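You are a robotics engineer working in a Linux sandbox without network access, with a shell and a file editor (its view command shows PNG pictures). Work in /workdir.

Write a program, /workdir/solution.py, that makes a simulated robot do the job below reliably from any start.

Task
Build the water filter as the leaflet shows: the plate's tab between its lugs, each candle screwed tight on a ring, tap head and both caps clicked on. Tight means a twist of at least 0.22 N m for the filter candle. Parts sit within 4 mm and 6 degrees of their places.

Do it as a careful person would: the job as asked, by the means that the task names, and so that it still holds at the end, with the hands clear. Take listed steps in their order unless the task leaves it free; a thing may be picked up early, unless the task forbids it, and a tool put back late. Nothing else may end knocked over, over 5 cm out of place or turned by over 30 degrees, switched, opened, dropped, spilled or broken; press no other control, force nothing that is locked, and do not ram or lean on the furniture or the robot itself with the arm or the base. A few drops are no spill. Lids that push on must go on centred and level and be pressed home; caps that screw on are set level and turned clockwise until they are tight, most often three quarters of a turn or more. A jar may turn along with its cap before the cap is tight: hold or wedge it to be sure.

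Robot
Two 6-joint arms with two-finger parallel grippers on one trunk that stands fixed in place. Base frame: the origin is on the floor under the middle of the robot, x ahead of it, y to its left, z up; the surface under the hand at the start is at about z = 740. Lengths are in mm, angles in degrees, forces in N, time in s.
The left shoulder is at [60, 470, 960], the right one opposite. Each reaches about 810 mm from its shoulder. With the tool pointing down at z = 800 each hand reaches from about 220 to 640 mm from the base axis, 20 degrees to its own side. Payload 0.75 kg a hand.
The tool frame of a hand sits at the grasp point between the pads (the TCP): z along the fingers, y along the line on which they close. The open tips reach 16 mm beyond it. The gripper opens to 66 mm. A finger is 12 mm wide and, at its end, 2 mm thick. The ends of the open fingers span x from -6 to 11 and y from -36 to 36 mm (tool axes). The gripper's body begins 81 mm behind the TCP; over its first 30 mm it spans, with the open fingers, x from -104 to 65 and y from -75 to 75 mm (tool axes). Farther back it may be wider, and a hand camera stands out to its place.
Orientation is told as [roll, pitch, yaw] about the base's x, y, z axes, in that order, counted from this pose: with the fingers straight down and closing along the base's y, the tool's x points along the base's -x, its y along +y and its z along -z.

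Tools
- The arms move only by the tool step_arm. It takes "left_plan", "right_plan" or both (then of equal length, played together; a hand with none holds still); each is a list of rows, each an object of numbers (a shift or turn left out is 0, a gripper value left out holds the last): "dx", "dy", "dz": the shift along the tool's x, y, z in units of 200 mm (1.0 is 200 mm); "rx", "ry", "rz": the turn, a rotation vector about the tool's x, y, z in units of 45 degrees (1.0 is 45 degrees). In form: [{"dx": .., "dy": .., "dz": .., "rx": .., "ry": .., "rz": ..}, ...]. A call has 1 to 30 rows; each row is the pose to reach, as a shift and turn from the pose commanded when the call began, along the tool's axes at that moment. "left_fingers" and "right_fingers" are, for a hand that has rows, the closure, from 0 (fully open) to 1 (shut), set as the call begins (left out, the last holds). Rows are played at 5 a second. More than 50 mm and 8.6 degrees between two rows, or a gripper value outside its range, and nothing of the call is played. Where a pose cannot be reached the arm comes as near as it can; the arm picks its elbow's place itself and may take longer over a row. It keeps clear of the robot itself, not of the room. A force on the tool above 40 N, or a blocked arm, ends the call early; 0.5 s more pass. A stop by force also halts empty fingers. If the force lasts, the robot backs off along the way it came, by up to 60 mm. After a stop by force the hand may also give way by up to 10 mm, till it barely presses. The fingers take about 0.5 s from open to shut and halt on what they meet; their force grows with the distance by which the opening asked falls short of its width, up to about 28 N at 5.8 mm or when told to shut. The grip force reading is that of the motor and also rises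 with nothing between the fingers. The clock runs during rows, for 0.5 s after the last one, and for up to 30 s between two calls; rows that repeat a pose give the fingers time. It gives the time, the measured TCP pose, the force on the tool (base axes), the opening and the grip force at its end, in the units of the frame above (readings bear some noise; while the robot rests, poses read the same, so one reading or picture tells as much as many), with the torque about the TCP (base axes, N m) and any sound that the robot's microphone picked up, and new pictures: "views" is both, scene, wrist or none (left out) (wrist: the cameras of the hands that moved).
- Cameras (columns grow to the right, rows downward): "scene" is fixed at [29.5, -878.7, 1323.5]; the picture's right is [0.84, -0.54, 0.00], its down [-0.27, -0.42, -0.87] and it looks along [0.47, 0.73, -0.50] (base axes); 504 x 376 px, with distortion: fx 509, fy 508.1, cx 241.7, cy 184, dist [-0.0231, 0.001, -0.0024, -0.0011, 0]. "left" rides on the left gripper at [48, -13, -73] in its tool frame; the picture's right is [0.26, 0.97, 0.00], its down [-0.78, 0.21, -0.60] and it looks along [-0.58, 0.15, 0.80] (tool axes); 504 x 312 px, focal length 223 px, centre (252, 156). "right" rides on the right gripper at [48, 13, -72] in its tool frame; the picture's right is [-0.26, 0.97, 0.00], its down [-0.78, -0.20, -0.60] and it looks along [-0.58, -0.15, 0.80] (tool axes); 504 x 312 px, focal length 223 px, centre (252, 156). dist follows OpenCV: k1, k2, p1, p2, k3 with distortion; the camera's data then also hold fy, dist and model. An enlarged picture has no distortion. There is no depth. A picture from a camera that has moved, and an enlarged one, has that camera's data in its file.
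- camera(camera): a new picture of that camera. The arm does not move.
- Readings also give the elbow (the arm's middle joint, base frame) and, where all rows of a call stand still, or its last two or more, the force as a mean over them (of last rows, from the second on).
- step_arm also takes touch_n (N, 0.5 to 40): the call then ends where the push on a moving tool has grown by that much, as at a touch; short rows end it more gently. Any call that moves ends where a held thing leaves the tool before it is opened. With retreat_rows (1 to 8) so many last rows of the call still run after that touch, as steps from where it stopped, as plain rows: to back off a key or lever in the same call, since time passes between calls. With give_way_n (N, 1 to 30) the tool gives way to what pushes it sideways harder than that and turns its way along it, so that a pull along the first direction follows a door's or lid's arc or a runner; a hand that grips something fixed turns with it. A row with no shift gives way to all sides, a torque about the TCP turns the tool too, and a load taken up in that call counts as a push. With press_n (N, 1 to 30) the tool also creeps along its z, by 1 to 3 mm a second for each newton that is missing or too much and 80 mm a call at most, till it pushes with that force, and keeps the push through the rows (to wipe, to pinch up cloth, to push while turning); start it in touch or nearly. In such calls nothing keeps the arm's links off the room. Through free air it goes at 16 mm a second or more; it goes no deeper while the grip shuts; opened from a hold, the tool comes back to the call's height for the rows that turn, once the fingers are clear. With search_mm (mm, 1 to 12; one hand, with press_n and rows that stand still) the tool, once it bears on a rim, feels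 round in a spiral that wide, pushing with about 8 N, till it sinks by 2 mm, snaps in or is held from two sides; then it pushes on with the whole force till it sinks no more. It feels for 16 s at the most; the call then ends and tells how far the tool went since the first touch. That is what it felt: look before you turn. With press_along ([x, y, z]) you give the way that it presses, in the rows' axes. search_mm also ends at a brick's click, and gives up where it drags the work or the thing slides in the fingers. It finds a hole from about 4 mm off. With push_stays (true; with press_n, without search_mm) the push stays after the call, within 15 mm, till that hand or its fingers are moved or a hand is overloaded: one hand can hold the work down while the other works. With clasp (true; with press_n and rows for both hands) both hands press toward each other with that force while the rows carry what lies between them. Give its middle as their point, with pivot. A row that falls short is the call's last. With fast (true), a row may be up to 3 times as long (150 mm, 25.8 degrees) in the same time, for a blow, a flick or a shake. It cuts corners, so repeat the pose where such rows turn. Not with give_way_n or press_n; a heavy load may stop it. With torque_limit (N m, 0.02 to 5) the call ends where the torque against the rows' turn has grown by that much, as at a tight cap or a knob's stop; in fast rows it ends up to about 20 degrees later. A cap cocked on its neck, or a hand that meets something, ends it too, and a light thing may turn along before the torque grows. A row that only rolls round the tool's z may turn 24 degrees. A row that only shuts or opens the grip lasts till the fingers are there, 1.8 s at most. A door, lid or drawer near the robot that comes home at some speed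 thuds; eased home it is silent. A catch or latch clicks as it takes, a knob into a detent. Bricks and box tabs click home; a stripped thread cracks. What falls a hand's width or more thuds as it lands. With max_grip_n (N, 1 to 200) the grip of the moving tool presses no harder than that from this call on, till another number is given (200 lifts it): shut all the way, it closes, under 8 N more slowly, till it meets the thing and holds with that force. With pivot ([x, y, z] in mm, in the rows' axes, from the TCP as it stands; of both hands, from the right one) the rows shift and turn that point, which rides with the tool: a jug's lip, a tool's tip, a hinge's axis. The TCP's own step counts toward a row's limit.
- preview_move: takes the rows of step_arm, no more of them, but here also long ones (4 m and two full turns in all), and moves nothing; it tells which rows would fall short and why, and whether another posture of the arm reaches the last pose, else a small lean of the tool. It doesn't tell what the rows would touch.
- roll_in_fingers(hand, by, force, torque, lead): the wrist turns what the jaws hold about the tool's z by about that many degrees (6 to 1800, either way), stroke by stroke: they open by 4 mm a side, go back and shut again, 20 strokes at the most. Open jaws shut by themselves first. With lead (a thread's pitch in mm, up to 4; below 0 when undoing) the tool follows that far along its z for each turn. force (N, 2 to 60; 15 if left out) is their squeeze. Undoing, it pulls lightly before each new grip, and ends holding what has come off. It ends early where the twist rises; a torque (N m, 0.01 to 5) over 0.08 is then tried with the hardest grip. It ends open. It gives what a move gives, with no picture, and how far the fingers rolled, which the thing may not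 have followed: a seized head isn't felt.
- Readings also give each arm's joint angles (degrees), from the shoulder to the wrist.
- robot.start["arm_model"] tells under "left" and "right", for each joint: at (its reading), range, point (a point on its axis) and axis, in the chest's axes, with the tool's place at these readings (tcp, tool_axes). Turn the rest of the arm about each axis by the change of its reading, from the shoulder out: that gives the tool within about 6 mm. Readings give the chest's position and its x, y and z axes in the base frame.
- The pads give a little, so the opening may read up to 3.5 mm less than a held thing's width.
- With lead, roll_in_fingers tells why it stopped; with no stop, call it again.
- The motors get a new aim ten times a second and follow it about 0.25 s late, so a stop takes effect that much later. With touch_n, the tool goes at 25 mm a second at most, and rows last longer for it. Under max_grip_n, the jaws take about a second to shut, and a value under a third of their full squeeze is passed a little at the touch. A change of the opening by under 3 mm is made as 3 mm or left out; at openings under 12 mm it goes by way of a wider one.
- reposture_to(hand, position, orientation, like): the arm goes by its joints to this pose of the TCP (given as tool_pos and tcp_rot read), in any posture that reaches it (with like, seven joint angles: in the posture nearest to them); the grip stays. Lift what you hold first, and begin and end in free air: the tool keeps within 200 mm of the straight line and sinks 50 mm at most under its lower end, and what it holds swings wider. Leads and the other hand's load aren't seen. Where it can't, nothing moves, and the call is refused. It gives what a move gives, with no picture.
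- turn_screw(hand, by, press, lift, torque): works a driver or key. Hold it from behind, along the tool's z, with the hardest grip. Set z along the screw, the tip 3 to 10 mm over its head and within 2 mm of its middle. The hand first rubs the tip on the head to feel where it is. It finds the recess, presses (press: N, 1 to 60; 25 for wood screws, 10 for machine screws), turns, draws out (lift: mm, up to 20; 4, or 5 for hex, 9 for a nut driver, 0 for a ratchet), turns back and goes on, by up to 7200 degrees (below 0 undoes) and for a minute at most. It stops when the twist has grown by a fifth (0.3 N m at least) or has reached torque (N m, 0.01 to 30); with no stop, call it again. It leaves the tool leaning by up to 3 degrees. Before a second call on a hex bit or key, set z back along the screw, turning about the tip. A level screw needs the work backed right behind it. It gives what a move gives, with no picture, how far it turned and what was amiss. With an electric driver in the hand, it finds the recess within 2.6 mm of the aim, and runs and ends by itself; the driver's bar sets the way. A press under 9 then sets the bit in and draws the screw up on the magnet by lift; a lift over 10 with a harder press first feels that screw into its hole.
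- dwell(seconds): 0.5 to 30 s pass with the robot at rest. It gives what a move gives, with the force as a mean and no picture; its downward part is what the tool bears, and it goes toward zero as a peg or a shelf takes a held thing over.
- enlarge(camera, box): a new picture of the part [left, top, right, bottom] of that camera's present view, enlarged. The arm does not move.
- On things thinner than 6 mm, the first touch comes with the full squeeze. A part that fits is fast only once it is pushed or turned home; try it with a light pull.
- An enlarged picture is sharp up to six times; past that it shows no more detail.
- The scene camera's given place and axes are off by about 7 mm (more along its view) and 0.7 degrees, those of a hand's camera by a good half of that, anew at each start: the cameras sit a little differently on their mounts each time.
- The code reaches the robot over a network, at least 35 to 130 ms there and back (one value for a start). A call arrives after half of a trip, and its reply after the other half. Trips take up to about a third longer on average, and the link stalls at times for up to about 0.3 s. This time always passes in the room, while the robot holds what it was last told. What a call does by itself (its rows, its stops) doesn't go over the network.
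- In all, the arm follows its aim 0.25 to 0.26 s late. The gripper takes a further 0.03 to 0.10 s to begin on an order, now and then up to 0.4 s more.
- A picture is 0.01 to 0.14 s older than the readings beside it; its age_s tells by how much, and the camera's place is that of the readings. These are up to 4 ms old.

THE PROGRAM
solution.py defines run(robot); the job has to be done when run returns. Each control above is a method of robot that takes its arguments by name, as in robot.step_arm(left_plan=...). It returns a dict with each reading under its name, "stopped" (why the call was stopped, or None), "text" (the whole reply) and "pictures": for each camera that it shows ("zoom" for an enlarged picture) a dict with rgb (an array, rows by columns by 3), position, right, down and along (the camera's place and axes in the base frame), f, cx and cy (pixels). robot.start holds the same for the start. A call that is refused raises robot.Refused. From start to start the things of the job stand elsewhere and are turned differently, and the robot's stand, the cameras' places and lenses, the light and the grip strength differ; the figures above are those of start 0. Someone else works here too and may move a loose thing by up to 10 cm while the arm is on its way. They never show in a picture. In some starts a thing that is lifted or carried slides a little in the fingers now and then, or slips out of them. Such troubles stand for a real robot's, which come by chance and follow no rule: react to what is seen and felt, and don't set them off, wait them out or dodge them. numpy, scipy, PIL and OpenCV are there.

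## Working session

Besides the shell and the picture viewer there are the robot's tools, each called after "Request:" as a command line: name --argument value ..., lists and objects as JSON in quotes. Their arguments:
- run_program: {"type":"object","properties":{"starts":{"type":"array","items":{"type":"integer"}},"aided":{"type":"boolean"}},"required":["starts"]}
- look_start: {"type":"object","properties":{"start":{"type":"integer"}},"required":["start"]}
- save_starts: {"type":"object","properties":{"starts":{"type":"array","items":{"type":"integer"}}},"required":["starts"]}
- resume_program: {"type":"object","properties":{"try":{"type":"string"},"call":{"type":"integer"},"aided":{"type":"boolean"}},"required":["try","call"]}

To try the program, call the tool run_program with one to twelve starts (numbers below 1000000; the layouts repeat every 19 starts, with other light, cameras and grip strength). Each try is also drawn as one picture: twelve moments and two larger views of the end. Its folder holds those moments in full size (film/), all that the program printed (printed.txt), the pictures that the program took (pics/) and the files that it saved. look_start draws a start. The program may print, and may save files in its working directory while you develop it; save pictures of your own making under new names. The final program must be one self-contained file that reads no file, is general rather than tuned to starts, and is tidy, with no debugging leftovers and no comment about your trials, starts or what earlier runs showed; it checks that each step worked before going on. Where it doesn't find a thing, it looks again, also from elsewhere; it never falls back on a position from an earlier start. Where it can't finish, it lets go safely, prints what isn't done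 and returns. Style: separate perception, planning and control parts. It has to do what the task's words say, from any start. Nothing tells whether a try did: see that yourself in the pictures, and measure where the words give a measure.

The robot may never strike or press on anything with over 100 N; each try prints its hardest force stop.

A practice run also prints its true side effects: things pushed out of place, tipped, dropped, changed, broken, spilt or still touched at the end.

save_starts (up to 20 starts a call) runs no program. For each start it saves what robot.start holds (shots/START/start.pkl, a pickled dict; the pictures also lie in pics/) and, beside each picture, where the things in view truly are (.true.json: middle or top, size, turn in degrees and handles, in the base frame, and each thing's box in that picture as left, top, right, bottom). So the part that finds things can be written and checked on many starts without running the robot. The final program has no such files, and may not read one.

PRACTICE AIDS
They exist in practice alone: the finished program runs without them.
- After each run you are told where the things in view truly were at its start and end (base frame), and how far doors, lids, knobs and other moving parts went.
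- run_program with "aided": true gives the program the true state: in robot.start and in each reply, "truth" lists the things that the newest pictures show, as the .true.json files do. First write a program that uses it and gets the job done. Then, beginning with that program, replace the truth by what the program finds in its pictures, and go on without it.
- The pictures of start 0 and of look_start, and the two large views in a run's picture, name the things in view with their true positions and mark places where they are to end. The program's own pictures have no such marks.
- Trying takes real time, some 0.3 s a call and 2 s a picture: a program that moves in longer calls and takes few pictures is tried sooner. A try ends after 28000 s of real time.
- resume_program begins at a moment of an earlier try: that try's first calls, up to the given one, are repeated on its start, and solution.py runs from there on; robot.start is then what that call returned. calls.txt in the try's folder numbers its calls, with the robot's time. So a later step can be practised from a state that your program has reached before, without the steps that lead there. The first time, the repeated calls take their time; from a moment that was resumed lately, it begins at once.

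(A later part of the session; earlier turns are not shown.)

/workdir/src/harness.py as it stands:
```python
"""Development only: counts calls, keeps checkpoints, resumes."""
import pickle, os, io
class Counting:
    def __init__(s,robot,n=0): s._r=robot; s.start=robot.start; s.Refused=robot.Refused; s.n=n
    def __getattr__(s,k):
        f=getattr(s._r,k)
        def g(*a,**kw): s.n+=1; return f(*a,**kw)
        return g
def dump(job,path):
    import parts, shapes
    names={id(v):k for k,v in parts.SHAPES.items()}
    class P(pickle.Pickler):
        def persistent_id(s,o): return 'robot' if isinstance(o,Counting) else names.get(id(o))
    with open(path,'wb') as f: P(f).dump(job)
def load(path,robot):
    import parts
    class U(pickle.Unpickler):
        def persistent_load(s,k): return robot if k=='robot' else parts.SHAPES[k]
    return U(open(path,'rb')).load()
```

Request:
run_program --starts '[13]' --aided true

```text
start 13: the program crashed; ended at 145 s after 55 calls; force stops 0; side effects: none; picture: runs/016_start13/film.png
truly, at the start (base frame, mm): filter tank middle [468.0, -68.0, 848.0], turned -91.0 degrees; candle plate middle [511.0, 136.0, 780.0], turned -91.0 degrees; sealing ring middle [379.0, -182.0, 762.0], turned -91.0 degrees; sealing ring middle [378.0, -252.0, 762.0], turned -91.0 degrees; sealing ring middle [377.0, -322.0, 762.0], turned -91.0 degrees; filter barrel middle [531.0, -261.0, 819.0], turned -87.0 degrees; filter lid middle [362.0, 264.0, 766.0], turned -91.0 degrees; strainer cup middle [499.0, 323.0, 773.0], turned -55.0 degrees; filter candle middle [550.0, -440.0, 803.0], turned -91.0 degrees; filter candle middle [455.0, -438.0, 803.0], turned -91.0 degrees; filter candle middle [360.0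, -437.0, 803.0], turned -91.0 degrees; dust cap middle [325.0, 119.0, 760.0], turned -91.0 degrees; tap head middle [328.0, 29.0, 766.0], turned -91.0 degrees; vent cap middle [289.0, -221.0, 761.0], turned 57.0 degrees; black work board middle [436.0, -68.0, 754.0], turned -91.0 degrees
truly, at the end (base frame, mm): filter tank middle [468.0, -68.0, 848.0], turned -91.0 degrees; candle plate middle [511.0, 136.0, 780.0], turned -91.0 degrees; sealing ring middle [379.0, -182.0, 762.0], turned -91.0 degrees; sealing ring middle [378.0, -252.0, 762.0], turned -91.0 degrees; sealing ring middle [377.0, -322.0, 762.0], turned -91.0 degrees; filter barrel middle [531.0, -261.0, 819.0], turned -87.0 degrees; filter lid middle [362.0, 264.0, 766.0], turned -91.0 degrees; strainer cup middle [499.0, 323.0, 773.0], turned -55.0 degrees; filter candle middle [550.0, -440.0, 803.0], turned -91.0 degrees; filter candle middle [455.0, -438.0, 803.0], turned -91.0 degrees; filter candle middle [360.0, -437.0, 803.0], turned -91.0 degrees; dust cap middle [325.0, 119.0, 760.0], turned -91.0 degrees; tap head middle [328.0, 29.0, 766.0], turned -91.0 degrees; vent cap middle [289.0, -221.0, 761.0], turned 57.0 degrees
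an 0.1 yaw 179.5] d [-5.3 -3.6 -0.  -0.1  0.1 -0.3] sd 0.40 0.32 0.68 0.21 0.21
  m17 tank 0.60/0.86 [510.0 -65.4 754.7 lean 0.5 yaw 179.4] d [ 4.4 -1.8  2.7 -0.2 -0.5 -0.3] sd 0.30 0.50 0.75 0.21 0.25
  m18 tank 0.61/0.94 [500.6 -65.6 752.6 lean 0.5 yaw 179.1] d [-5.3 -1.9  0.6  0.1  0.5 -0.4] sd 0.28 0.35 0.67 0.21 0.22
  m19 plate 0.71/0.88 [519.5 142.7 751.9 lean 0.6 yaw 178.9] d [-0.5  6.8 -0.1  0.6 -0.2 -0.1] sd 0.16 0.18 0.45 0.37 0.34
  m20 plate 0.71/0.85 [516.8 140.8 750.0 lean 0.7 yaw 179.1] d [-2.7 -1.8 -1.9 -0.1  0.7  0.2] sd 0.35 0.16 0.44 0.27 0.25
  m21 dust cap 0.73/1.00 [325.0 123.9 752.7 lean 0.7 yaw 178.7] d [-0.   4.9  0.7  0.  -0.7 -0.3] sd 0.09 0.10 0.35 0.75 0.95
  m22 dust cap 0.72/1.00 [322.5 122.7 751.4 lean 0.4 yaw 178.5] d [-2.4 -1.2 -1.3  0.4  0.5 -0.2] sd 0.18 0.13 0.35 0.64 0.55
[-0.6  0.  -0.1  0.2  1.1 -0.3]
tank [508.1 -66.2 752.0 lean 0.0 yaw 179.1]; plate [520.2 140.4 752.0 lean 0.0 yaw 178.8]; ring [379.0 -182.0 760.0 lean 0.0 yaw 179.0]; ring [378.0 -252.0 760.0 lean 0.0 yaw 179.0]; ring [377.0 -322.0 760.0 lean 0.0 yaw 179.0]; barrel [531.0 -261.0 752.0 lean 0.0 yaw -177.0]; lid [362.0 264.0 752.0 lean 0.0 yaw 179.0]; strainer [499.0 323.0 752.0 lean 0.0 yaw -145.0]; candle [554.7 -435.8 752.0 lean 0.0 yaw 179.3]; candle [459.9 -434.8 752.0 lean 0.0 yaw 179.2]; candle [364.8 -434.6 752.0 lean 0.0 yaw 178.9]; dust cap [325.7 121.7 752.0 lean 0.0 yaw 178.5]; tap head [328.0 29.0 752.0 lean 0.0 yaw 179.0]; vent cap [291.3 -217.5 752.0 lean 0.0 yaw -32.9]; == step 1 call 55 t 17.0
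tank 6.563282012434423 15 [365.4 -676.9 740.0 lean 0.0 yaw 135.0]
Traceback (most recent call last):
  File "solution.py", line 13, in run
    step()
    ~~~~^^
  File "/workdir/src/job0.py", line 112, in move_tank
    self.pick(R, tank, best.grasp); self.put(best); R.open()
    ~~~~~~~~~^^^^^^^^^^^^^^^^^^^^^
  File "/workdir/src/job0.py", line 52, in pick
    self.travel(arm, posture(arm, look_pose(arm, part.centre, max(130, 2.2 * part.shape.size), T[:3, :3])))
    ~~~~~~~~~~~^^^^^^^^^^^^^^^^^^^^^^^^^^^^^^^^^^^^^^^^^^^^^^^^^^^^^^^^^^^^^^^^^^^^^^^^^^^^^^^^^^^^^^^^^^^^
  File "/workdir/src/job0.py", line 28, in travel
    if q is None: raise Setback('no posture')
                  ^^^^^^^^^^^^^^^^^^^^^^^^^^^
arm.Setback: no posture
```

```bash
cd /workdir && d=$(ls -d runs/*_start13 | tail -1) && cut -c1-330 $d/printed.txt | head -70; tail -3 $d/calls.txt | cut -c1-200
```

```text
== step 0 call 0 t 1.0
  m1 tank 0.67/0.82 [498.7 -79.8 749.3 lean 1.6 yaw -180.0] d [ -7.7 -11.2  -2.7  -1.1   1.2   1. ] sd 0.48 0.40 0.88 0.24 0.27
  m2 tank 0.64/0.96 [510.2 -68.9 752.6 lean 0.4 yaw 179.9] d [ 0.5  0.   0.6 -0.   0.4 -0.1] sd 0.32 0.31 0.66 0.19 0.21
  m3 tank 0.69/0.80 [512.6 -70.4 750.7 lean 0.3 yaw 179.9] d [ 0.3 -1.7 -1.3  0.1 -0.3  0.2] sd 0.28 0.58 0.56 0.21 0.23
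  m4 tank 0.56/0.96 [511.6 -69.6 752.8 lean 0.2 yaw 179.5] d [0.7 0.3 0.8 0.1 0.2 0. ] sd 0.30 0.33 0.71 0.23 0.24
  m5 tank 0.66/0.96 [512.4 -71.0 752.3 lean 0.2 yaw 179.4] d [ 0.8 -1.   0.3  0.1  0.1 -0. ] sd 0.26 0.35 0.62 0.21 0.23
  m6 candle 0.82/1.00 [555.5 -440.4 751.7 lean 0.5 yaw 179.0] d [ 5.5 -0.4 -0.3 -0.3  0.4  0. ] sd 0.20 0.21 0.69 0.22 0.22
  m7 candle 0.65/0.83 [556.6 -441.0 751.8 lean 0.7 yaw 179.0] d [ 1.1 -0.6  0.1 -0.4 -0.5  0. ] sd 0.76 0.20 0.54 0.31 0.54
  m8 candle 0.79/1.00 [460.9 -438.5 752.7 lean 0.4 yaw 179.0] d [ 5.9 -0.5  0.7 -0.2  0.4 -0. ] sd 0.21 0.21 0.70 0.23 0.23
  m9 candle 0.63/0.84 [462.5 -439.0 752.8 lean 0.7 yaw 179.0] d [ 1.7 -0.5  0.1 -0.4 -0.7  0. ] sd 0.80 0.20 0.54 0.31 0.58
  m10 candle 0.79/1.00 [366.4 -436.8 753.3 lean 0.5 yaw 179.0] d [ 6.4  0.2  1.3 -0.3  0.4  0. ] sd 0.21 0.21 0.70 0.23 0.23
  m11 candle 0.76/1.00 [365.8 -437.9 752.9 lean 0.4 yaw 179.0] d [-0.6 -1.  -0.4 -0.2 -0.2  0. ] sd 0.48 0.21 0.64 0.24 0.37
  m12 vent cap 0.70/1.00 [294.8 -218.6 751.9 lean 0.2 yaw -33.0] d [ 5.8  2.4 -0.1 -0.  -0.2 -0. ] sd 0.25 0.07 0.58 0.58 0.65
  m13 vent cap 0.64/1.00 [294.4 -216.9 751.6 lean 1.7 yaw -33.1] d [-0.4  1.7 -0.3  1.7  0.4 -0.1] sd 0.11 0.52 0.44 0.69 0.65
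[ 0.   0.1  0.1 -0.1 -1.9  0.8]
  m14 tank 0.65/0.77 [508.7 -72.7 755.0 lean 0.9 yaw 178.9] d [-3.1 -2.4  3.  -0.4 -0.8 -0.5] sd 0.47 0.43 0.76 0.25 0.27
  m15 tank 0.59/0.80 [512.3 -69.5 753.6 lean 0.8 yaw 179.7] d [ 5.4 -4.4  1.6 -0.7 -0.3 -0.2] sd 0.27 0.64 0.56 0.21 0.21
  m16 tank 0.67/0.85 [502.0 -69.0 752.0 lean 0.1 yaw 179.5] d [-5.3 -3.6 -0.  -0.1  0.1 -0.3] sd 0.40 0.32 0.68 0.21 0.21
  m17 tank 0.60/0.86 [510.0 -65.4 754.7 lean 0.5 yaw 179.4] d [ 4.4 -1.8  2.7 -0.2 -0.5 -0.3] sd 0.30 0.50 0.75 0.21 0.25
  m18 tank 0.61/0.94 [500.6 -65.6 752.6 lean 0.5 yaw 179.1] d [-5.3 -1.9  0.6  0.1  0.5 -0.4] sd 0.28 0.35 0.67 0.21 0.22
  m19 plate 0.71/0.88 [519.5 142.7 751.9 lean 0.6 yaw 178.9] d [-0.5  6.8 -0.1  0.6 -0.2 -0.1] sd 0.16 0.18 0.45 0.37 0.34
  m20 plate 0.71/0.85 [516.8 140.8 750.0 lean 0.7 yaw 179.1] d [-2.7 -1.8 -1.9 -0.1  0.7  0.2] sd 0.35 0.16 0.44 0.27 0.25
  m21 dust cap 0.73/1.00 [325.0 123.9 752.7 lean 0.7 yaw 178.7] d [-0.   4.9  0.7  0.  -0.7 -0.3] sd 0.09 0.10 0.35 0.75 0.95
  m22 dust cap 0.72/1.00 [322.5 122.7 751.4 lean 0.4 yaw 178.5] d [-2.4 -1.2 -1.3  0.4  0.5 -0.2] sd 0.18 0.13 0.35 0.64 0.55
[-0.6  0.  -0.1  0.2  1.1 -0.3]
tank [508.1 -66.2 752.0 lean 0.0 yaw 179.1]; plate [520.2 140.4 752.0 lean 0.0 yaw 178.8]; ring [379.0 -182.0 760.0 lean 0.0 yaw 179.0]; ring [378.0 -252.0 760.0 lean 0.0 yaw 179.0]; ring [377.0 -322.0 760.0 lean 0.0 yaw 179.0]; barrel [531.0 -261.0 752.0 lean 0.0 yaw -177.0]; lid [362.0 264.0 752.0 lean 0.0 yaw 179.0]; strainer
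tank 6.563282012434423 15 [365.4 -676.9 740.0 lean 0.0 yaw 135.0]
Traceback (most recent call last):
  File "solution.py", line 13, in run
    step()
    ~~~~^^
  File "/workdir/src/job0.py", line 112, in move_tank
    self.pick(R, tank, best.grasp); self.put(best); R.open()
    ~~~~~~~~~^^^^^^^^^^^^^^^^^^^^^
  File "/workdir/src/job0.py", line 52, in pick
    self.travel(arm, posture(arm, look_pose(arm, part.centre, max(130, 2.2 * part.shape.size), T[:3, :3])))
    ~~~~~~~~~~~^^^^^^^^^^^^^^^^^^^^^^^^^^^^^^^^^^^^^^^^^^^^^^^^^^^^^^^^^^^^^^^^^^^^^^^^^^^^^^^^^^^^^^^^^^^^
  File "/workdir/src/job0.py", line 28, in travel
    if q is None: raise Setback('no posture')
                  ^^^^^^^^^^^^^^^^^^^^^^^^^^^
arm.Setback: no posture
53 138.8 s step_arm
54 139.0 s enlarge
55 144.5 s step_arm
```

```bash
cd /workdir; ls; wc -l src/*.py; cat solution.py
```

```text
__pycache__
dimfit.py
exp.py
lib0.py
mont.py
pics
rect.py
runs
shots
solution.py
src
start0
  166 src/arm.py
   67 src/arm0.py
   45 src/calib.py
   25 src/dev.py
   42 src/fing.py
  117 src/geom.py
   19 src/harness.py
  165 src/job0.py
   61 src/kin.py
   38 src/parts.py
  161 src/plan.py
  170 src/room.py
  316 src/shapes.py
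 1392 total
import sys,glob; sys.path[:0]=['/workdir/src']
from job0 import *
import harness
RESUME=None
def run(robot):
    robot=harness.Counting(robot); first=0
    if RESUME:
        f=glob.glob('/workdir/runs/%s/ck%02d_*.pkl'%RESUME)[0]; job=harness.load(f,robot); first=RESUME[1]; robot.n=int(f[:-4].split('_')[-1])
    else: job=Job0(robot)
    for k,step in enumerate(job.steps()):
        if k<first: continue
        harness.dump(job,f'ck{k:02d}_{robot.n}.pkl'); print('== step',k,'call',robot.n,'t',time.process_time()//1)
        step()
```

```bash
cd /workdir/src; cat geom.py shapes.py parts.py
```

```text
"""Builds the gravity water filter shown on the leaflet."""

import cv2
import numpy as np
from scipy.spatial.transform import Rotation

# =============================================================================
# Geometry. Lengths are in mm, angles in degrees, poses are 4x4 matrices.
# =============================================================================

UP = np.array([0.0, 0.0, 1.0])
FINGERS_DOWN = np.diag([-1.0, 1.0, -1.0])


def vec(*values):
    return np.array(values, float)


def unit(v):
    v = np.asarray(v, float)
    return v / np.maximum(np.linalg.norm(v, axis=-1, keepdims=True), 1e-9)


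def norm(v):
    return float(np.linalg.norm(v))


def wrap(angle):
    return (angle + 180.0) % 360.0 - 180.0


def heading(v):
    return float(np.degrees(np.arctan2(v[1], v[0])))


def bearing(angle):
    return vec(np.cos(np.radians(angle)), np.sin(np.radians(angle)), 0.0)


def rot(rotation_vector):
    return cv2.Rodrigues(np.radians(np.asarray(rotation_vector, float)))[0]


def rot_z(angle):
    return rot([0.0, 0.0, angle])


def rot_log(R):
    return np.degrees(Rotation.from_matrix(R).as_rotvec())


def angle_between(a, b):
    return float(np.degrees(np.arccos(np.clip(unit(a) @ unit(b), -1.0, 1.0))))


def rot_between(a, b):
    """The smallest rotation that takes direction a to direction b."""
    return rot(unit(np.cross(a, b)) * angle_between(a, b))


def pose(position=(0.0, 0.0, 0.0), R=None):
    T = np.eye(4)
    T[:3, 3] = position
    if R is not None:
        T[:3, :3] = R
    return T


def inverse(T):
    return pose(-T[:3, :3].T @ T[:3, 3], T[:3, :3].T)


def apply(T, points):
    return np.asarray(points, float) @ T[:3, :3].T + T[:3, 3]


def place_of(T):
    return T[:3, 3].copy()


def axis_of(T):
    return T[:3, 2].copy()


def yaw_of(T):
    return heading(T[:3, 0])


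def shifted(T, shift):
    return pose(T[:3, 3] + shift, T[:3, :3])


def turned(T, R, about):
    """Pose T after the rotation R about a point."""
    return pose(about + R @ (T[:3, 3] - about), R @ T[:3, :3])


def difference(A, B):
    """The shift and the turn, along the base axes, that take pose B to pose A."""
    return np.r_[A[:3, 3] - B[:3, 3], rot_log(A[:3, :3] @ B[:3, :3].T)]


def between(A, B, step, turn):
    """Even steps from pose A, which is left out, to pose B."""
    d = difference(B, A)
    count = int(max(norm(d[:3]) / step, norm(d[3:]) / turn)) + 1
    return [pose(A[:3, 3] + d[:3] * k / count, rot(d[3:] * k / count) @ A[:3, :3]) for k in range(1, count)] + [B]


def tool_axes(azimuth, tilt=0.0):
    """Fingers that lean from straight down towards the azimuth and close level."""
    return rot_z(azimuth) @ rot([0.0, -tilt, 0.0]) @ FINGERS_DOWN


def circle(radius, z=0.0, count=24):
    a = np.arange(count) * 2.0 * np.pi / count
    return np.c_[radius * np.cos(a), radius * np.sin(a), np.full(count, z)]
from geom import *

# =============================================================================
# Perception: pictures, shapes and their edges
# =============================================================================


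class View:
    """A picture without distortion, with its camera's pose and what hides parts of it."""

    def __init__(self, picture, camera_pose=None):
        self.f, self.cx, self.cy = float(picture["f"]), float(picture["cx"]), float(picture["cy"])
        rgb = np.asarray(picture["rgb"], np.uint8)
        if picture.get("dist") is not None:
            lens = np.array([[self.f, 0, self.cx - 0.5], [0, picture.get("fy", self.f), self.cy - 0.5], [0, 0, 1]])
            ideal = lens.copy()
            ideal[1, 1] = self.f
            rgb = cv2.undistort(rgb, lens, np.asarray(picture["dist"], float), None, ideal)
        if camera_pose is None:
            axes = np.c_[picture["right"], picture["down"], picture["along"]]
            camera_pose = pose(picture["position"], Rotation.from_matrix(axes).as_matrix())
        self.rgb, self.pose = rgb, camera_pose
        self.height, self.width = rgb.shape[:2]
        self.hidden = np.zeros(rgb.shape[:2], np.uint8)
        self.blockers, self.maps = [], {}
        self.smooth = cv2.GaussianBlur(rgb.astype(np.float32), (0, 0), 0.7)

    @property
    def eye(self):
        return self.pose[:3, 3]

    def depth(self, points):
        return (np.asarray(points, float) - self.eye) @ self.pose[:3, 2]

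    def project(self, points):
        local = (np.asarray(points, float) - self.eye) @ self.pose[:3, :3]
        return self.f * local[..., :2] / np.maximum(local[..., 2:], 1.0) + [self.cx, self.cy]

    def rays(self, pixels):
        flat = (np.asarray(pixels, float) - [self.cx, self.cy]) / self.f
        return np.concatenate([flat, np.ones_like(flat[..., :1])], -1) @ self.pose[:3, :3].T

    def on_level(self, pixels, z):
        rays = self.rays(pixels)
        return self.eye + rays * ((z - self.eye[2]) / np.minimum(rays[..., 2], -1e-3))[..., None]

    def shows(self, pixels, border=3):
        u, v = pixels[..., 0], pixels[..., 1]
        inside = (u > border) & (u < self.width - border) & (v > border) & (v < self.height - border)
        rows, columns = np.clip(v, 0, self.height - 1).astype(int), np.clip(u, 0, self.width - 1).astype(int)
        return inside & (self.hidden[rows, columns] == 0)

    def sees(self, points):
        """Which points no other known thing stands in front of."""
        free = np.ones(len(points), bool)
        for shape, T in self.blockers:
            to_local = inverse(T)
            eye = apply(to_local, self.eye)
            rays = apply(to_local, points) - eye
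            near = np.linalg.norm(np.cross(unit(rays), shape.centre - eye), axis=1) < shape.size
            if near.any() and not shape.clear:
                free[near] &= (1.0 - shape.cast(eye, rays[near])[0]) * np.linalg.norm(rays[near], axis=1) < 2.0
        return free

    def colours(self, pixels):
        grid = np.atleast_3d(pixels.reshape(len(pixels), -1, 2) - 0.5).astype(np.float32)
        found = cv2.remap(self.smooth, grid[..., 0], grid[..., 1], cv2.INTER_LINEAR, borderMode=cv2.BORDER_REPLICATE)
        return found.reshape(pixels.shape[:-1] + (3,))

    def hide(self, points, margin=1.0):
        """Marks the convex hull of these points as hiding what lies behind it."""
        points = points[self.depth(points) > 3.0]
        if len(points) < 3:
            return
        hull = cv2.convexHull(np.clip(self.project(points), -2e4, 2e4).astype(np.int32))
        cv2.fillConvexPoly(self.hidden, hull, 1)
        thickness = int(2 * margin * self.f / np.median(self.depth(points)))
        cv2.polylines(self.hidden, [hull], True, 1, int(np.clip(thickness, 1, 100)))


def creases(profile):
    """The corners of a profile that are sharp enough to show as a line."""
    corners = np.array(profile, float)
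    slopes = [heading(step) for step in np.diff(corners, axis=0)]
    bends = [90.0] + [abs(wrap(b - a)) for a, b in zip(slopes, slopes[1:])] + [90.0]
    return [tuple(corner) for corner, bend in zip(corners, bends) if bend > 22.0 and corner[0] > 0]


class Shape:
    """A part's surface, made of upright bodies of revolution and boxes.

    A lathe is (colour, (x, y) of its axis, profile of (radius, z) corners);
    a box is (colour, lowest corner, highest corner).
    """

    def __init__(self, lathes=(), boxes=(), clear=False):
        self.lathes, self.boxes, self.clear = lathes, boxes, clear
        bands = [(x, y, *a, *b) for _, (x, y), profile in lathes for a, b in zip(profile, profile[1:])]
        self.bands = np.array(bands, float).reshape(-1, 6)
        self.rings = np.array(sorted({(x, y, *corner) for _, (x, y), profile in lathes for corner in creases(profile)}), float)
        self.face_colours = np.array([c for c, _, profile in lathes for _ in profile[1:]] + [b[0] for b in boxes] + [""])
        corners = np.array([(i, j, k) for i in (0, 1) for j in (0, 1) for k in (0, 1)])
        pairs = [(a, b) for a in range(8) for b in range(a) if np.abs(corners[a] - corners[b]).sum() == 1]
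        solids = [np.where(corners, high, low).astype(float) for _, low, high in boxes]
        self.lines = np.array([(s[a], s[b]) for s in solids for a, b in pairs], float).reshape(-1, 2, 3)
        self.hull = np.vstack([circle(r, z, 16) + [x, y, 0] for _, (x, y), profile in lathes for r, z in profile] + solids)
        self.centre = vec(0.0, 0.0, (self.hull[:, 2].min() + self.hull[:, 2].max()) / 2)
        self.size = float(np.linalg.norm(self.hull - self.centre, axis=1).max())
        self.skin = self._skin(max(8.0, self.size / 6))

    def _skin(self, spacing):
        points = [self.lines.reshape(-1, 3), self.lines.mean(1)]
        for x, y, r0, z0, r1, z1 in self.bands:
            for share in np.linspace(0.0, 1.0, int(np.hypot(r1 - r0, z1 - z0) / spacing) + 2):
                r, z = r0 + share * (r1 - r0), z0 + share * (z1 - z0)
                points.append(circle(r, z, int(2 * np.pi * r / spacing) + 1) + [x, y, 0])
        points = np.vstack(points)
        return points[np.unique(np.round(points / spacing * 1.5), axis=0, return_index=True)[1]]

    def distance(self, points):
        """How far each point is from the surface."""
        x, y, r0, z0, r1, z1 = self.bands.T[:, None, :]
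        r, z = np.hypot(points[:, :1] - x, points[:, 1:2] - y) - r0, points[:, 2:] - z0
        share = np.clip((r * (r1 - r0) + z * (z1 - z0)) / ((r1 - r0) ** 2 + (z1 - z0) ** 2), 0.0, 1.0)
        nearest = np.hypot(r - share * (r1 - r0), z - share * (z1 - z0)).min(1, initial=np.inf)
        for _, low, high in self.boxes:
            nearest = np.minimum(nearest, np.linalg.norm(points - np.clip(points, low, high), axis=1))
        return nearest

    def cast(self, origin, rays):
        """For each ray the share of its length at which it first meets a face, and that face's number."""
        x, y, r0, z0, r1, z1 = self.bands.T[:, None, :]
        dx, dy, dz = rays.T[:, :, None]
        ox, oy, oz = origin[0] - x, origin[1] - y, origin[2]
        flat = np.abs(z1 - z0) < 1e-6
        with np.errstate(all="ignore"):
            slope = (r1 - r0) / np.where(flat, 1.0, z1 - z0)
            reach = r0 + slope * (oz - z0)
            a = dx * dx + dy * dy - (slope * dz) ** 2
            b = ox * dx + oy * dy - reach * slope * dz
            root = np.sqrt(b * b - a * (ox * ox + oy * oy - reach * reach))
            shares = np.full(a.shape, np.inf)
            for t in ((-b - root) / a, (-b + root) / a):
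                z = oz + t * dz
                shares = np.where(((z - z0) * (z - z1) <= 0) & (t > 0) & (t < shares), t, shares)
            t = (z0 - oz) / dz
            r = np.hypot(ox + t * dx, oy + t * dy)
            shares = np.where(flat, np.where(((r - r0) * (r - r1) <= 0) & (t > 0), t, np.inf), shares)
            for _, low, high in self.boxes:
                t0, t1 = (low - origin) / rays, (high - origin) / rays
                near, far = np.minimum(t0, t1).max(1), np.maximum(t0, t1).min(1)
                shares = np.c_[shares, np.where((near <= far) & (near > 0), near, np.inf)]
        first = shares.min(1)
        return first, np.where(np.isfinite(first), shares.argmin(1), -1)

    def edges(self, eye, spacing):
        """Points and tangents of the creases and outlines that can be seen from the eye."""
        points, tangents = [], []

        def add_line(a, b):
            count = int(round(norm(b - a) / spacing))
            if count:
                points.append(a + (b - a) * ((np.arange(count) + 0.5) / count)[:, None])
                tangents.append(np.tile(unit(b - a), (count, 1)))

        for x, y, r, z in self.rings:
            around = circle(1.0, 0.0, int(np.clip(2 * np.pi * r / spacing, 8, 160)))
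            points.append(around * r + [x, y, z])
            tangents.append(np.c_[-around[:, 1], around[:, 0], around[:, 2]])
        for x, y, r0, z0, r1, z1 in self.bands:
            if abs(z1 - z0) > 1e-6:
                away = eye - [x, y, 0]
                cosine = (r0 + (r1 - r0) / (z1 - z0) * (eye[2] - z0)) / max(norm(away[:2]), 1e-6)
                for side in (-1, 1) if abs(cosine) < 1 else ():
                    out = bearing(heading(away) + side * np.degrees(np.arccos(cosine)))
                    add_line(out * (r0 + 0.02) + [x, y, z0], out * (r1 + 0.02) + [x, y, z1])
        for a, b in self.lines:
            add_line(a, b)
        points, tangents = np.vstack(points), np.vstack(tangents)
        if self.clear:
            return points, tangents
        rays = points - eye
        seen = (1.0 - self.cast(eye, rays)[0]) * np.linalg.norm(rays, axis=1) < 0.3
        return points[seen], tangents[seen]


class Edges:
    """The edge points of a shape that one view shows, in the shape's own frame."""

    def __init__(self, shape, T, view, count=60):
        self.view = view
        eye = apply(inverse(T), view.eye)
        pixel = max(view.depth(apply(T, shape.centre)), 20.0) / view.f
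        spacing = max(min(shape.size, 200 * pixel) * 2 * np.pi / count, 2.0 * pixel)
        self.points, self.tangents = shape.edges(eye, spacing)
        self.total = len(self.points)
        pixels, normals = self.in_picture(T)
        keep = view.shows(pixels + 2 * normals) & view.shows(pixels - 2 * normals) & (view.depth(apply(T, self.points)) > 10)
        keep &= view.sees(apply(T, self.points))
        self.points, self.tangents = self.points[keep], self.tangents[keep]

    def in_picture(self, T):
        pixels = self.view.project(apply(T, self.points))
        along = unit(self.view.project(apply(T, self.points + 0.05 * self.tangents)) - pixels)
        return pixels, np.c_[-along[:, 1], along[:, 0]]

    def responses(self, T, reach):
        """How much of an edge the picture has at each step along each point's normal."""
        pixels, normals = self.in_picture(T)
        steps = np.arange(-reach - 2, reach + 3, dtype=float)
        along = np.c_[normals[:, 1], -normals[:, 0]][:, None]
        spots = pixels[:, None] + steps[None, :, None] * normals[:, None]
        left, middle, right = (self.view.colours(spots + k * along) for k in (-1.0, 0.0, 1.0))
        across = np.linalg.norm((left + middle + right)[:, 2:] - (left + middle + right)[:, :-2], axis=2) / 3
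        lengthwise = np.linalg.norm(right - left, axis=2)[:, 1:-1]
        before, here, after = across[:, :-2], across[:, 1:-1], across[:, 2:]
        peak = (here >= before) & (here > after) & self.view.shows(spots[:, 2:-2], 1)
        offsets = steps[2:-2] + np.where(peak, 0.5 * (after - before) / np.maximum(2 * here - before - after, 1e-3), 0)
        aligned = here ** 2 / (here ** 2 + (3.0 * lengthwise[:, 1:-1]) ** 2 + 1e-6)
        return pixels, normals, offsets, peak * aligned * here ** 2 / (here ** 2 + EDGE_CONTRAST ** 2)


EDGE_CONTRAST = 12.0


class Fit:
    """A pose with its support: the mean edge response, the share of edges in view, the information matrix."""

    def __init__(self, T, score, share, information):
        self.pose, self.score, self.share, self.information = T, score, share, information


def edge_equations(edges, T, pivot, sigma):
    """Normal equations for a shift (mm) and a turn about the pivot (degrees), and the summed response."""
    view = edges.view
    if len(edges.points) < 3:
        return np.zeros((6, 6)), np.zeros(6), 0.0
    pixels, normals, offsets, strength = edges.responses(T, int(np.ceil(2.5 * sigma)))
    weights = strength * np.exp(-0.5 * (offsets / sigma) ** 2)
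    total = weights.sum(1)
    miss = (weights * offsets).sum(1) / (total + 1e-6)
    trust = total / (total + 0.25) / (sigma ** 2 + (weights * offsets ** 2).sum(1) / (total + 1e-6) - miss ** 2)
    world = apply(T, edges.points)
    flat = (pixels - [view.cx, view.cy]) / view.f
    pull = np.c_[normals, -(normals * flat).sum(1)] @ view.pose[:3, :3].T * (view.f / view.depth(world))[:, None]
    jacobian = np.c_[pull, np.radians(np.cross(world - pivot, pull))]
    return (jacobian.T * trust) @ jacobian, (jacobian.T * trust) @ miss, float(weights.max(1).sum())


def fit_shape(shape, start, views, spread, reach=6.0, prior=None, pivot=None):
    """Moves a shape from the start pose till its edges lie on those in the views.

    spread holds how far the pose may be from the prior (the start, if left out): three
    shifts and three turns along the base axes, or a whole information matrix.
    """
    prior = start if prior is None else prior
    local_pivot = shape.centre if pivot is None else pivot
    stiffness = np.diag(1.0 / np.asarray(spread, float) ** 2) if np.ndim(spread) == 1 else spread
    T, sigma = start, reach / 2.0
    while True:
        edges = [Edges(shape, T, view) for view in views]
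        for _ in range(3):
            about = apply(T, local_pivot)
            terms = [edge_equations(e, T, about, max(sigma, 0.8)) for e in edges]
            information = sum(t[0] for t in terms) * 0.2 + stiffness
            drift = np.r_[about - apply(prior, local_pivot), rot_log(T[:3, :3] @ prior[:3, :3].T)]
            step = np.linalg.solve(information, sum(t[1] for t in terms) * 0.2 - stiffness @ drift)
            T = shifted(turned(T, rot(step[3:]), about), step[:3])
        if sigma <= 0.8:
            break
        sigma *= 0.62
    shown = sum(len(e.points) for e in edges)
    score = sum(edge_equations(e, T, about, 0.9)[2] for e in edges) / max(shown, 12)
    return Fit(T, score, shown / max(max(e.total for e in edges), 1), information)


def slide_search(shape, T, view, reach, keep=3):
    """Poses, best first, at which the shape's edges match when it is slid across the view by up to reach (mm)."""
    edges = Edges(shape, T, view)
    centre = apply(T, shape.centre)
    if len(edges.points) < 6:
        return [T]
    per_mm = view.f / max(view.depth(centre), 20.0)
    scale = min(1.0, 28.0 / (shape.size * per_mm), 45.0 / (reach * per_mm))
    span = int(np.ceil(reach * per_mm * scale))
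    maps = direction_maps(view, scale)
    maps = np.pad(maps, ((0, 0), (span, span), (span, span)), constant_values=0.25)
    pixels, normals = edges.in_picture(T)
    bins = np.round(np.arctan2(normals[:, 1], normals[:, 0]) / np.pi * len(maps)).astype(int) % len(maps)
    votes = np.zeros((2 * span + 1, 2 * span + 1), np.float32)
    for k, (u, v) in zip(bins, (pixels * scale).astype(int)):
        votes += maps[k, v:v + 2 * span + 1, u:u + 2 * span + 1]
    rows, columns = np.nonzero(votes >= cv2.dilate(votes, np.ones((5, 5))))
    best = np.argsort(-votes[rows, columns])[:keep]
    spot = view.project(centre)
    found = []
    for shift in (np.c_[columns, rows][best] - span) / scale:
        found.append(turned(T, rot_between(view.rays(spot), view.rays(spot + shift)), view.eye))
    return found


def direction_maps(view, scale, bins=12):
    """Edge responses of a shrunken view, one map for each direction of the edge's normal."""
    size = (int(np.ceil(view.width * scale)), int(np.ceil(view.height * scale)))
    small = cv2.GaussianBlur(cv2.resize(view.rgb, size, interpolation=cv2.INTER_AREA).astype(np.float32), (0, 0), 0.6)
    gx, gy = cv2.Sobel(small, cv2.CV_32F, 1, 0) / 4, cv2.Sobel(small, cv2.CV_32F, 0, 1) / 4
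    xx, xy, yy = (gx * gx).sum(2), (gx * gy).sum(2), (gy * gy).sum(2)
    power = xx + yy + 1e-6
    strength = power / (power + (1.6 * EDGE_CONTRAST) ** 2)
    hidden = cv2.resize(view.hidden, size, interpolation=cv2.INTER_NEAREST) > 0
    maps = []
    for a in np.arange(bins) * np.pi / bins:
        c, s = np.float32(np.cos(a)), np.float32(np.sin(a))
        aligned = (c * c * xx + 2 * c * s * xy + s * s * yy) / power
        maps.append(np.where(hidden, np.float32(0.25), cv2.GaussianBlur(strength * aligned ** 4, (0, 0), 0.6)))
    return np.array(maps)
from shapes import *

# =============================================================================
# The parts. Each part's frame has z = 0 at its foot; +x points to the tank's tap and the plate's tab.
# =============================================================================

TABLE_TOP, BOARD_TOP = 740.0, 752.0
BOARD_HALF = vec(170.0, 420.0)
SOCKET = vec(127.6, 0.0, 0.0)
STUDS = [bearing(a) * 46.0 for a in (60.0, 180.0, 300.0)]
STUD_PROFILE = [(5.9, 17.2), (5.9, 34.5), (5.2, 35.5), (5.2, 37.2), (0.0, 37.2)]

SHAPES = {
    "board": Shape(boxes=[("black", (*-BOARD_HALF, TABLE_TOP - BOARD_TOP), (*BOARD_HALF, 0.0))]),
    "tank": Shape(
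        [("white", (0, 0), [(88.7, 3), (82, 72)]),
         ("blue", (0, 0), [(82, 72), (82, 78.8)]),
         ("white", (0, 0), [(82, 78.8), (82, 185), (78.6, 185), (78.6, 79), (0, 79)]),
         ("white", SOCKET[:2], [(5.6, 67), (6.6, 80), (12.9, 91), (12.9, 125.4), (9.5, 125.4), (9.5, 111), (0, 111)]),
         ("white", SOCKET[:2], [(31.3, 5.2), (31.3, 14.3), (0, 14.3)])],
        [("blue", (80, -20.2, 171.5), (99.7, 20.2, 182.9)), ("blue", (87.7, -20.2, 182.9), (99.7, -13.8, 192.7)),
         ("blue", (87.7, 13.8, 182.9), (99.7, 20.2, 192.7)), ("white", (80, -39, 2), (164.5, 39, 5.2))]),
    "plate": Shape(
        [("blue", (0, 0), [(0, 0), (76, 0), (77, 9.6), (86, 9.6), (86, 25.7), (84.4, 25.7), (83, 17.2), (6.7, 17.2),
                           (6.7, 54), (5, 57), (0, 57)])]
        + [("white", stud[:2], STUD_PROFILE) for stud in STUDS],
        [("blue", (84, -11.7, 9.8), (103.7, 11.7, 16.3))]),
    "ring": Shape([("red", (0, 0), [(7.2, 0), (17, 0), (17, 4.6), (7.2, 4.6), (7.2, 0)])]),
    "barrel": Shape([("glass", (0, 0), [(78.5, 2), (82, 2), (82, 133), (78.5, 133)])], clear=True),
    "lid": Shape([("white", (0, 0), [(76, 0), (76, 8.4), (85, 8.4), (85, 13), (27.8, 13), (27.8, 29), (24.7, 29), (24.7, 7.4)])]),
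    "strainer": Shape([("steel", (0, 0), [(0, 0), (21, 0), (23.4, 3), (23.4, 28), (28.2, 28), (28.2, 31.6), (23.5, 31.6),
                                          (23.5, 42), (20.4, 42), (20.4, 2), (0, 2)])]),
    "candle": Shape([("white", (0, 0), [(6.5, 0), (24.5, 0), (24.5, 16.1), (23.9, 16.1)]),
                     ("beige", (0, 0), [(23.9, 16.1), (23.9, 86.8), (20.4, 97.2), (10, 101.8), (0, 103)])]),
    "dust cap": Shape([("blue", (0, 0), [(0, 0.4), (28, 0.4), (28, 11.7), (26, 16), (0, 16)])]),
    "tap head": Shape([("blue", (0, 0), [(0, 12.7), (14.7, 12.7), (14.7, 22.9), (11.5, 28), (0, 28)])]),
    "vent cap": Shape([("grey", (0, 0), [(0, 0), (11, 0), (11, 13.1), (8, 18), (0, 18)])]),
}
```

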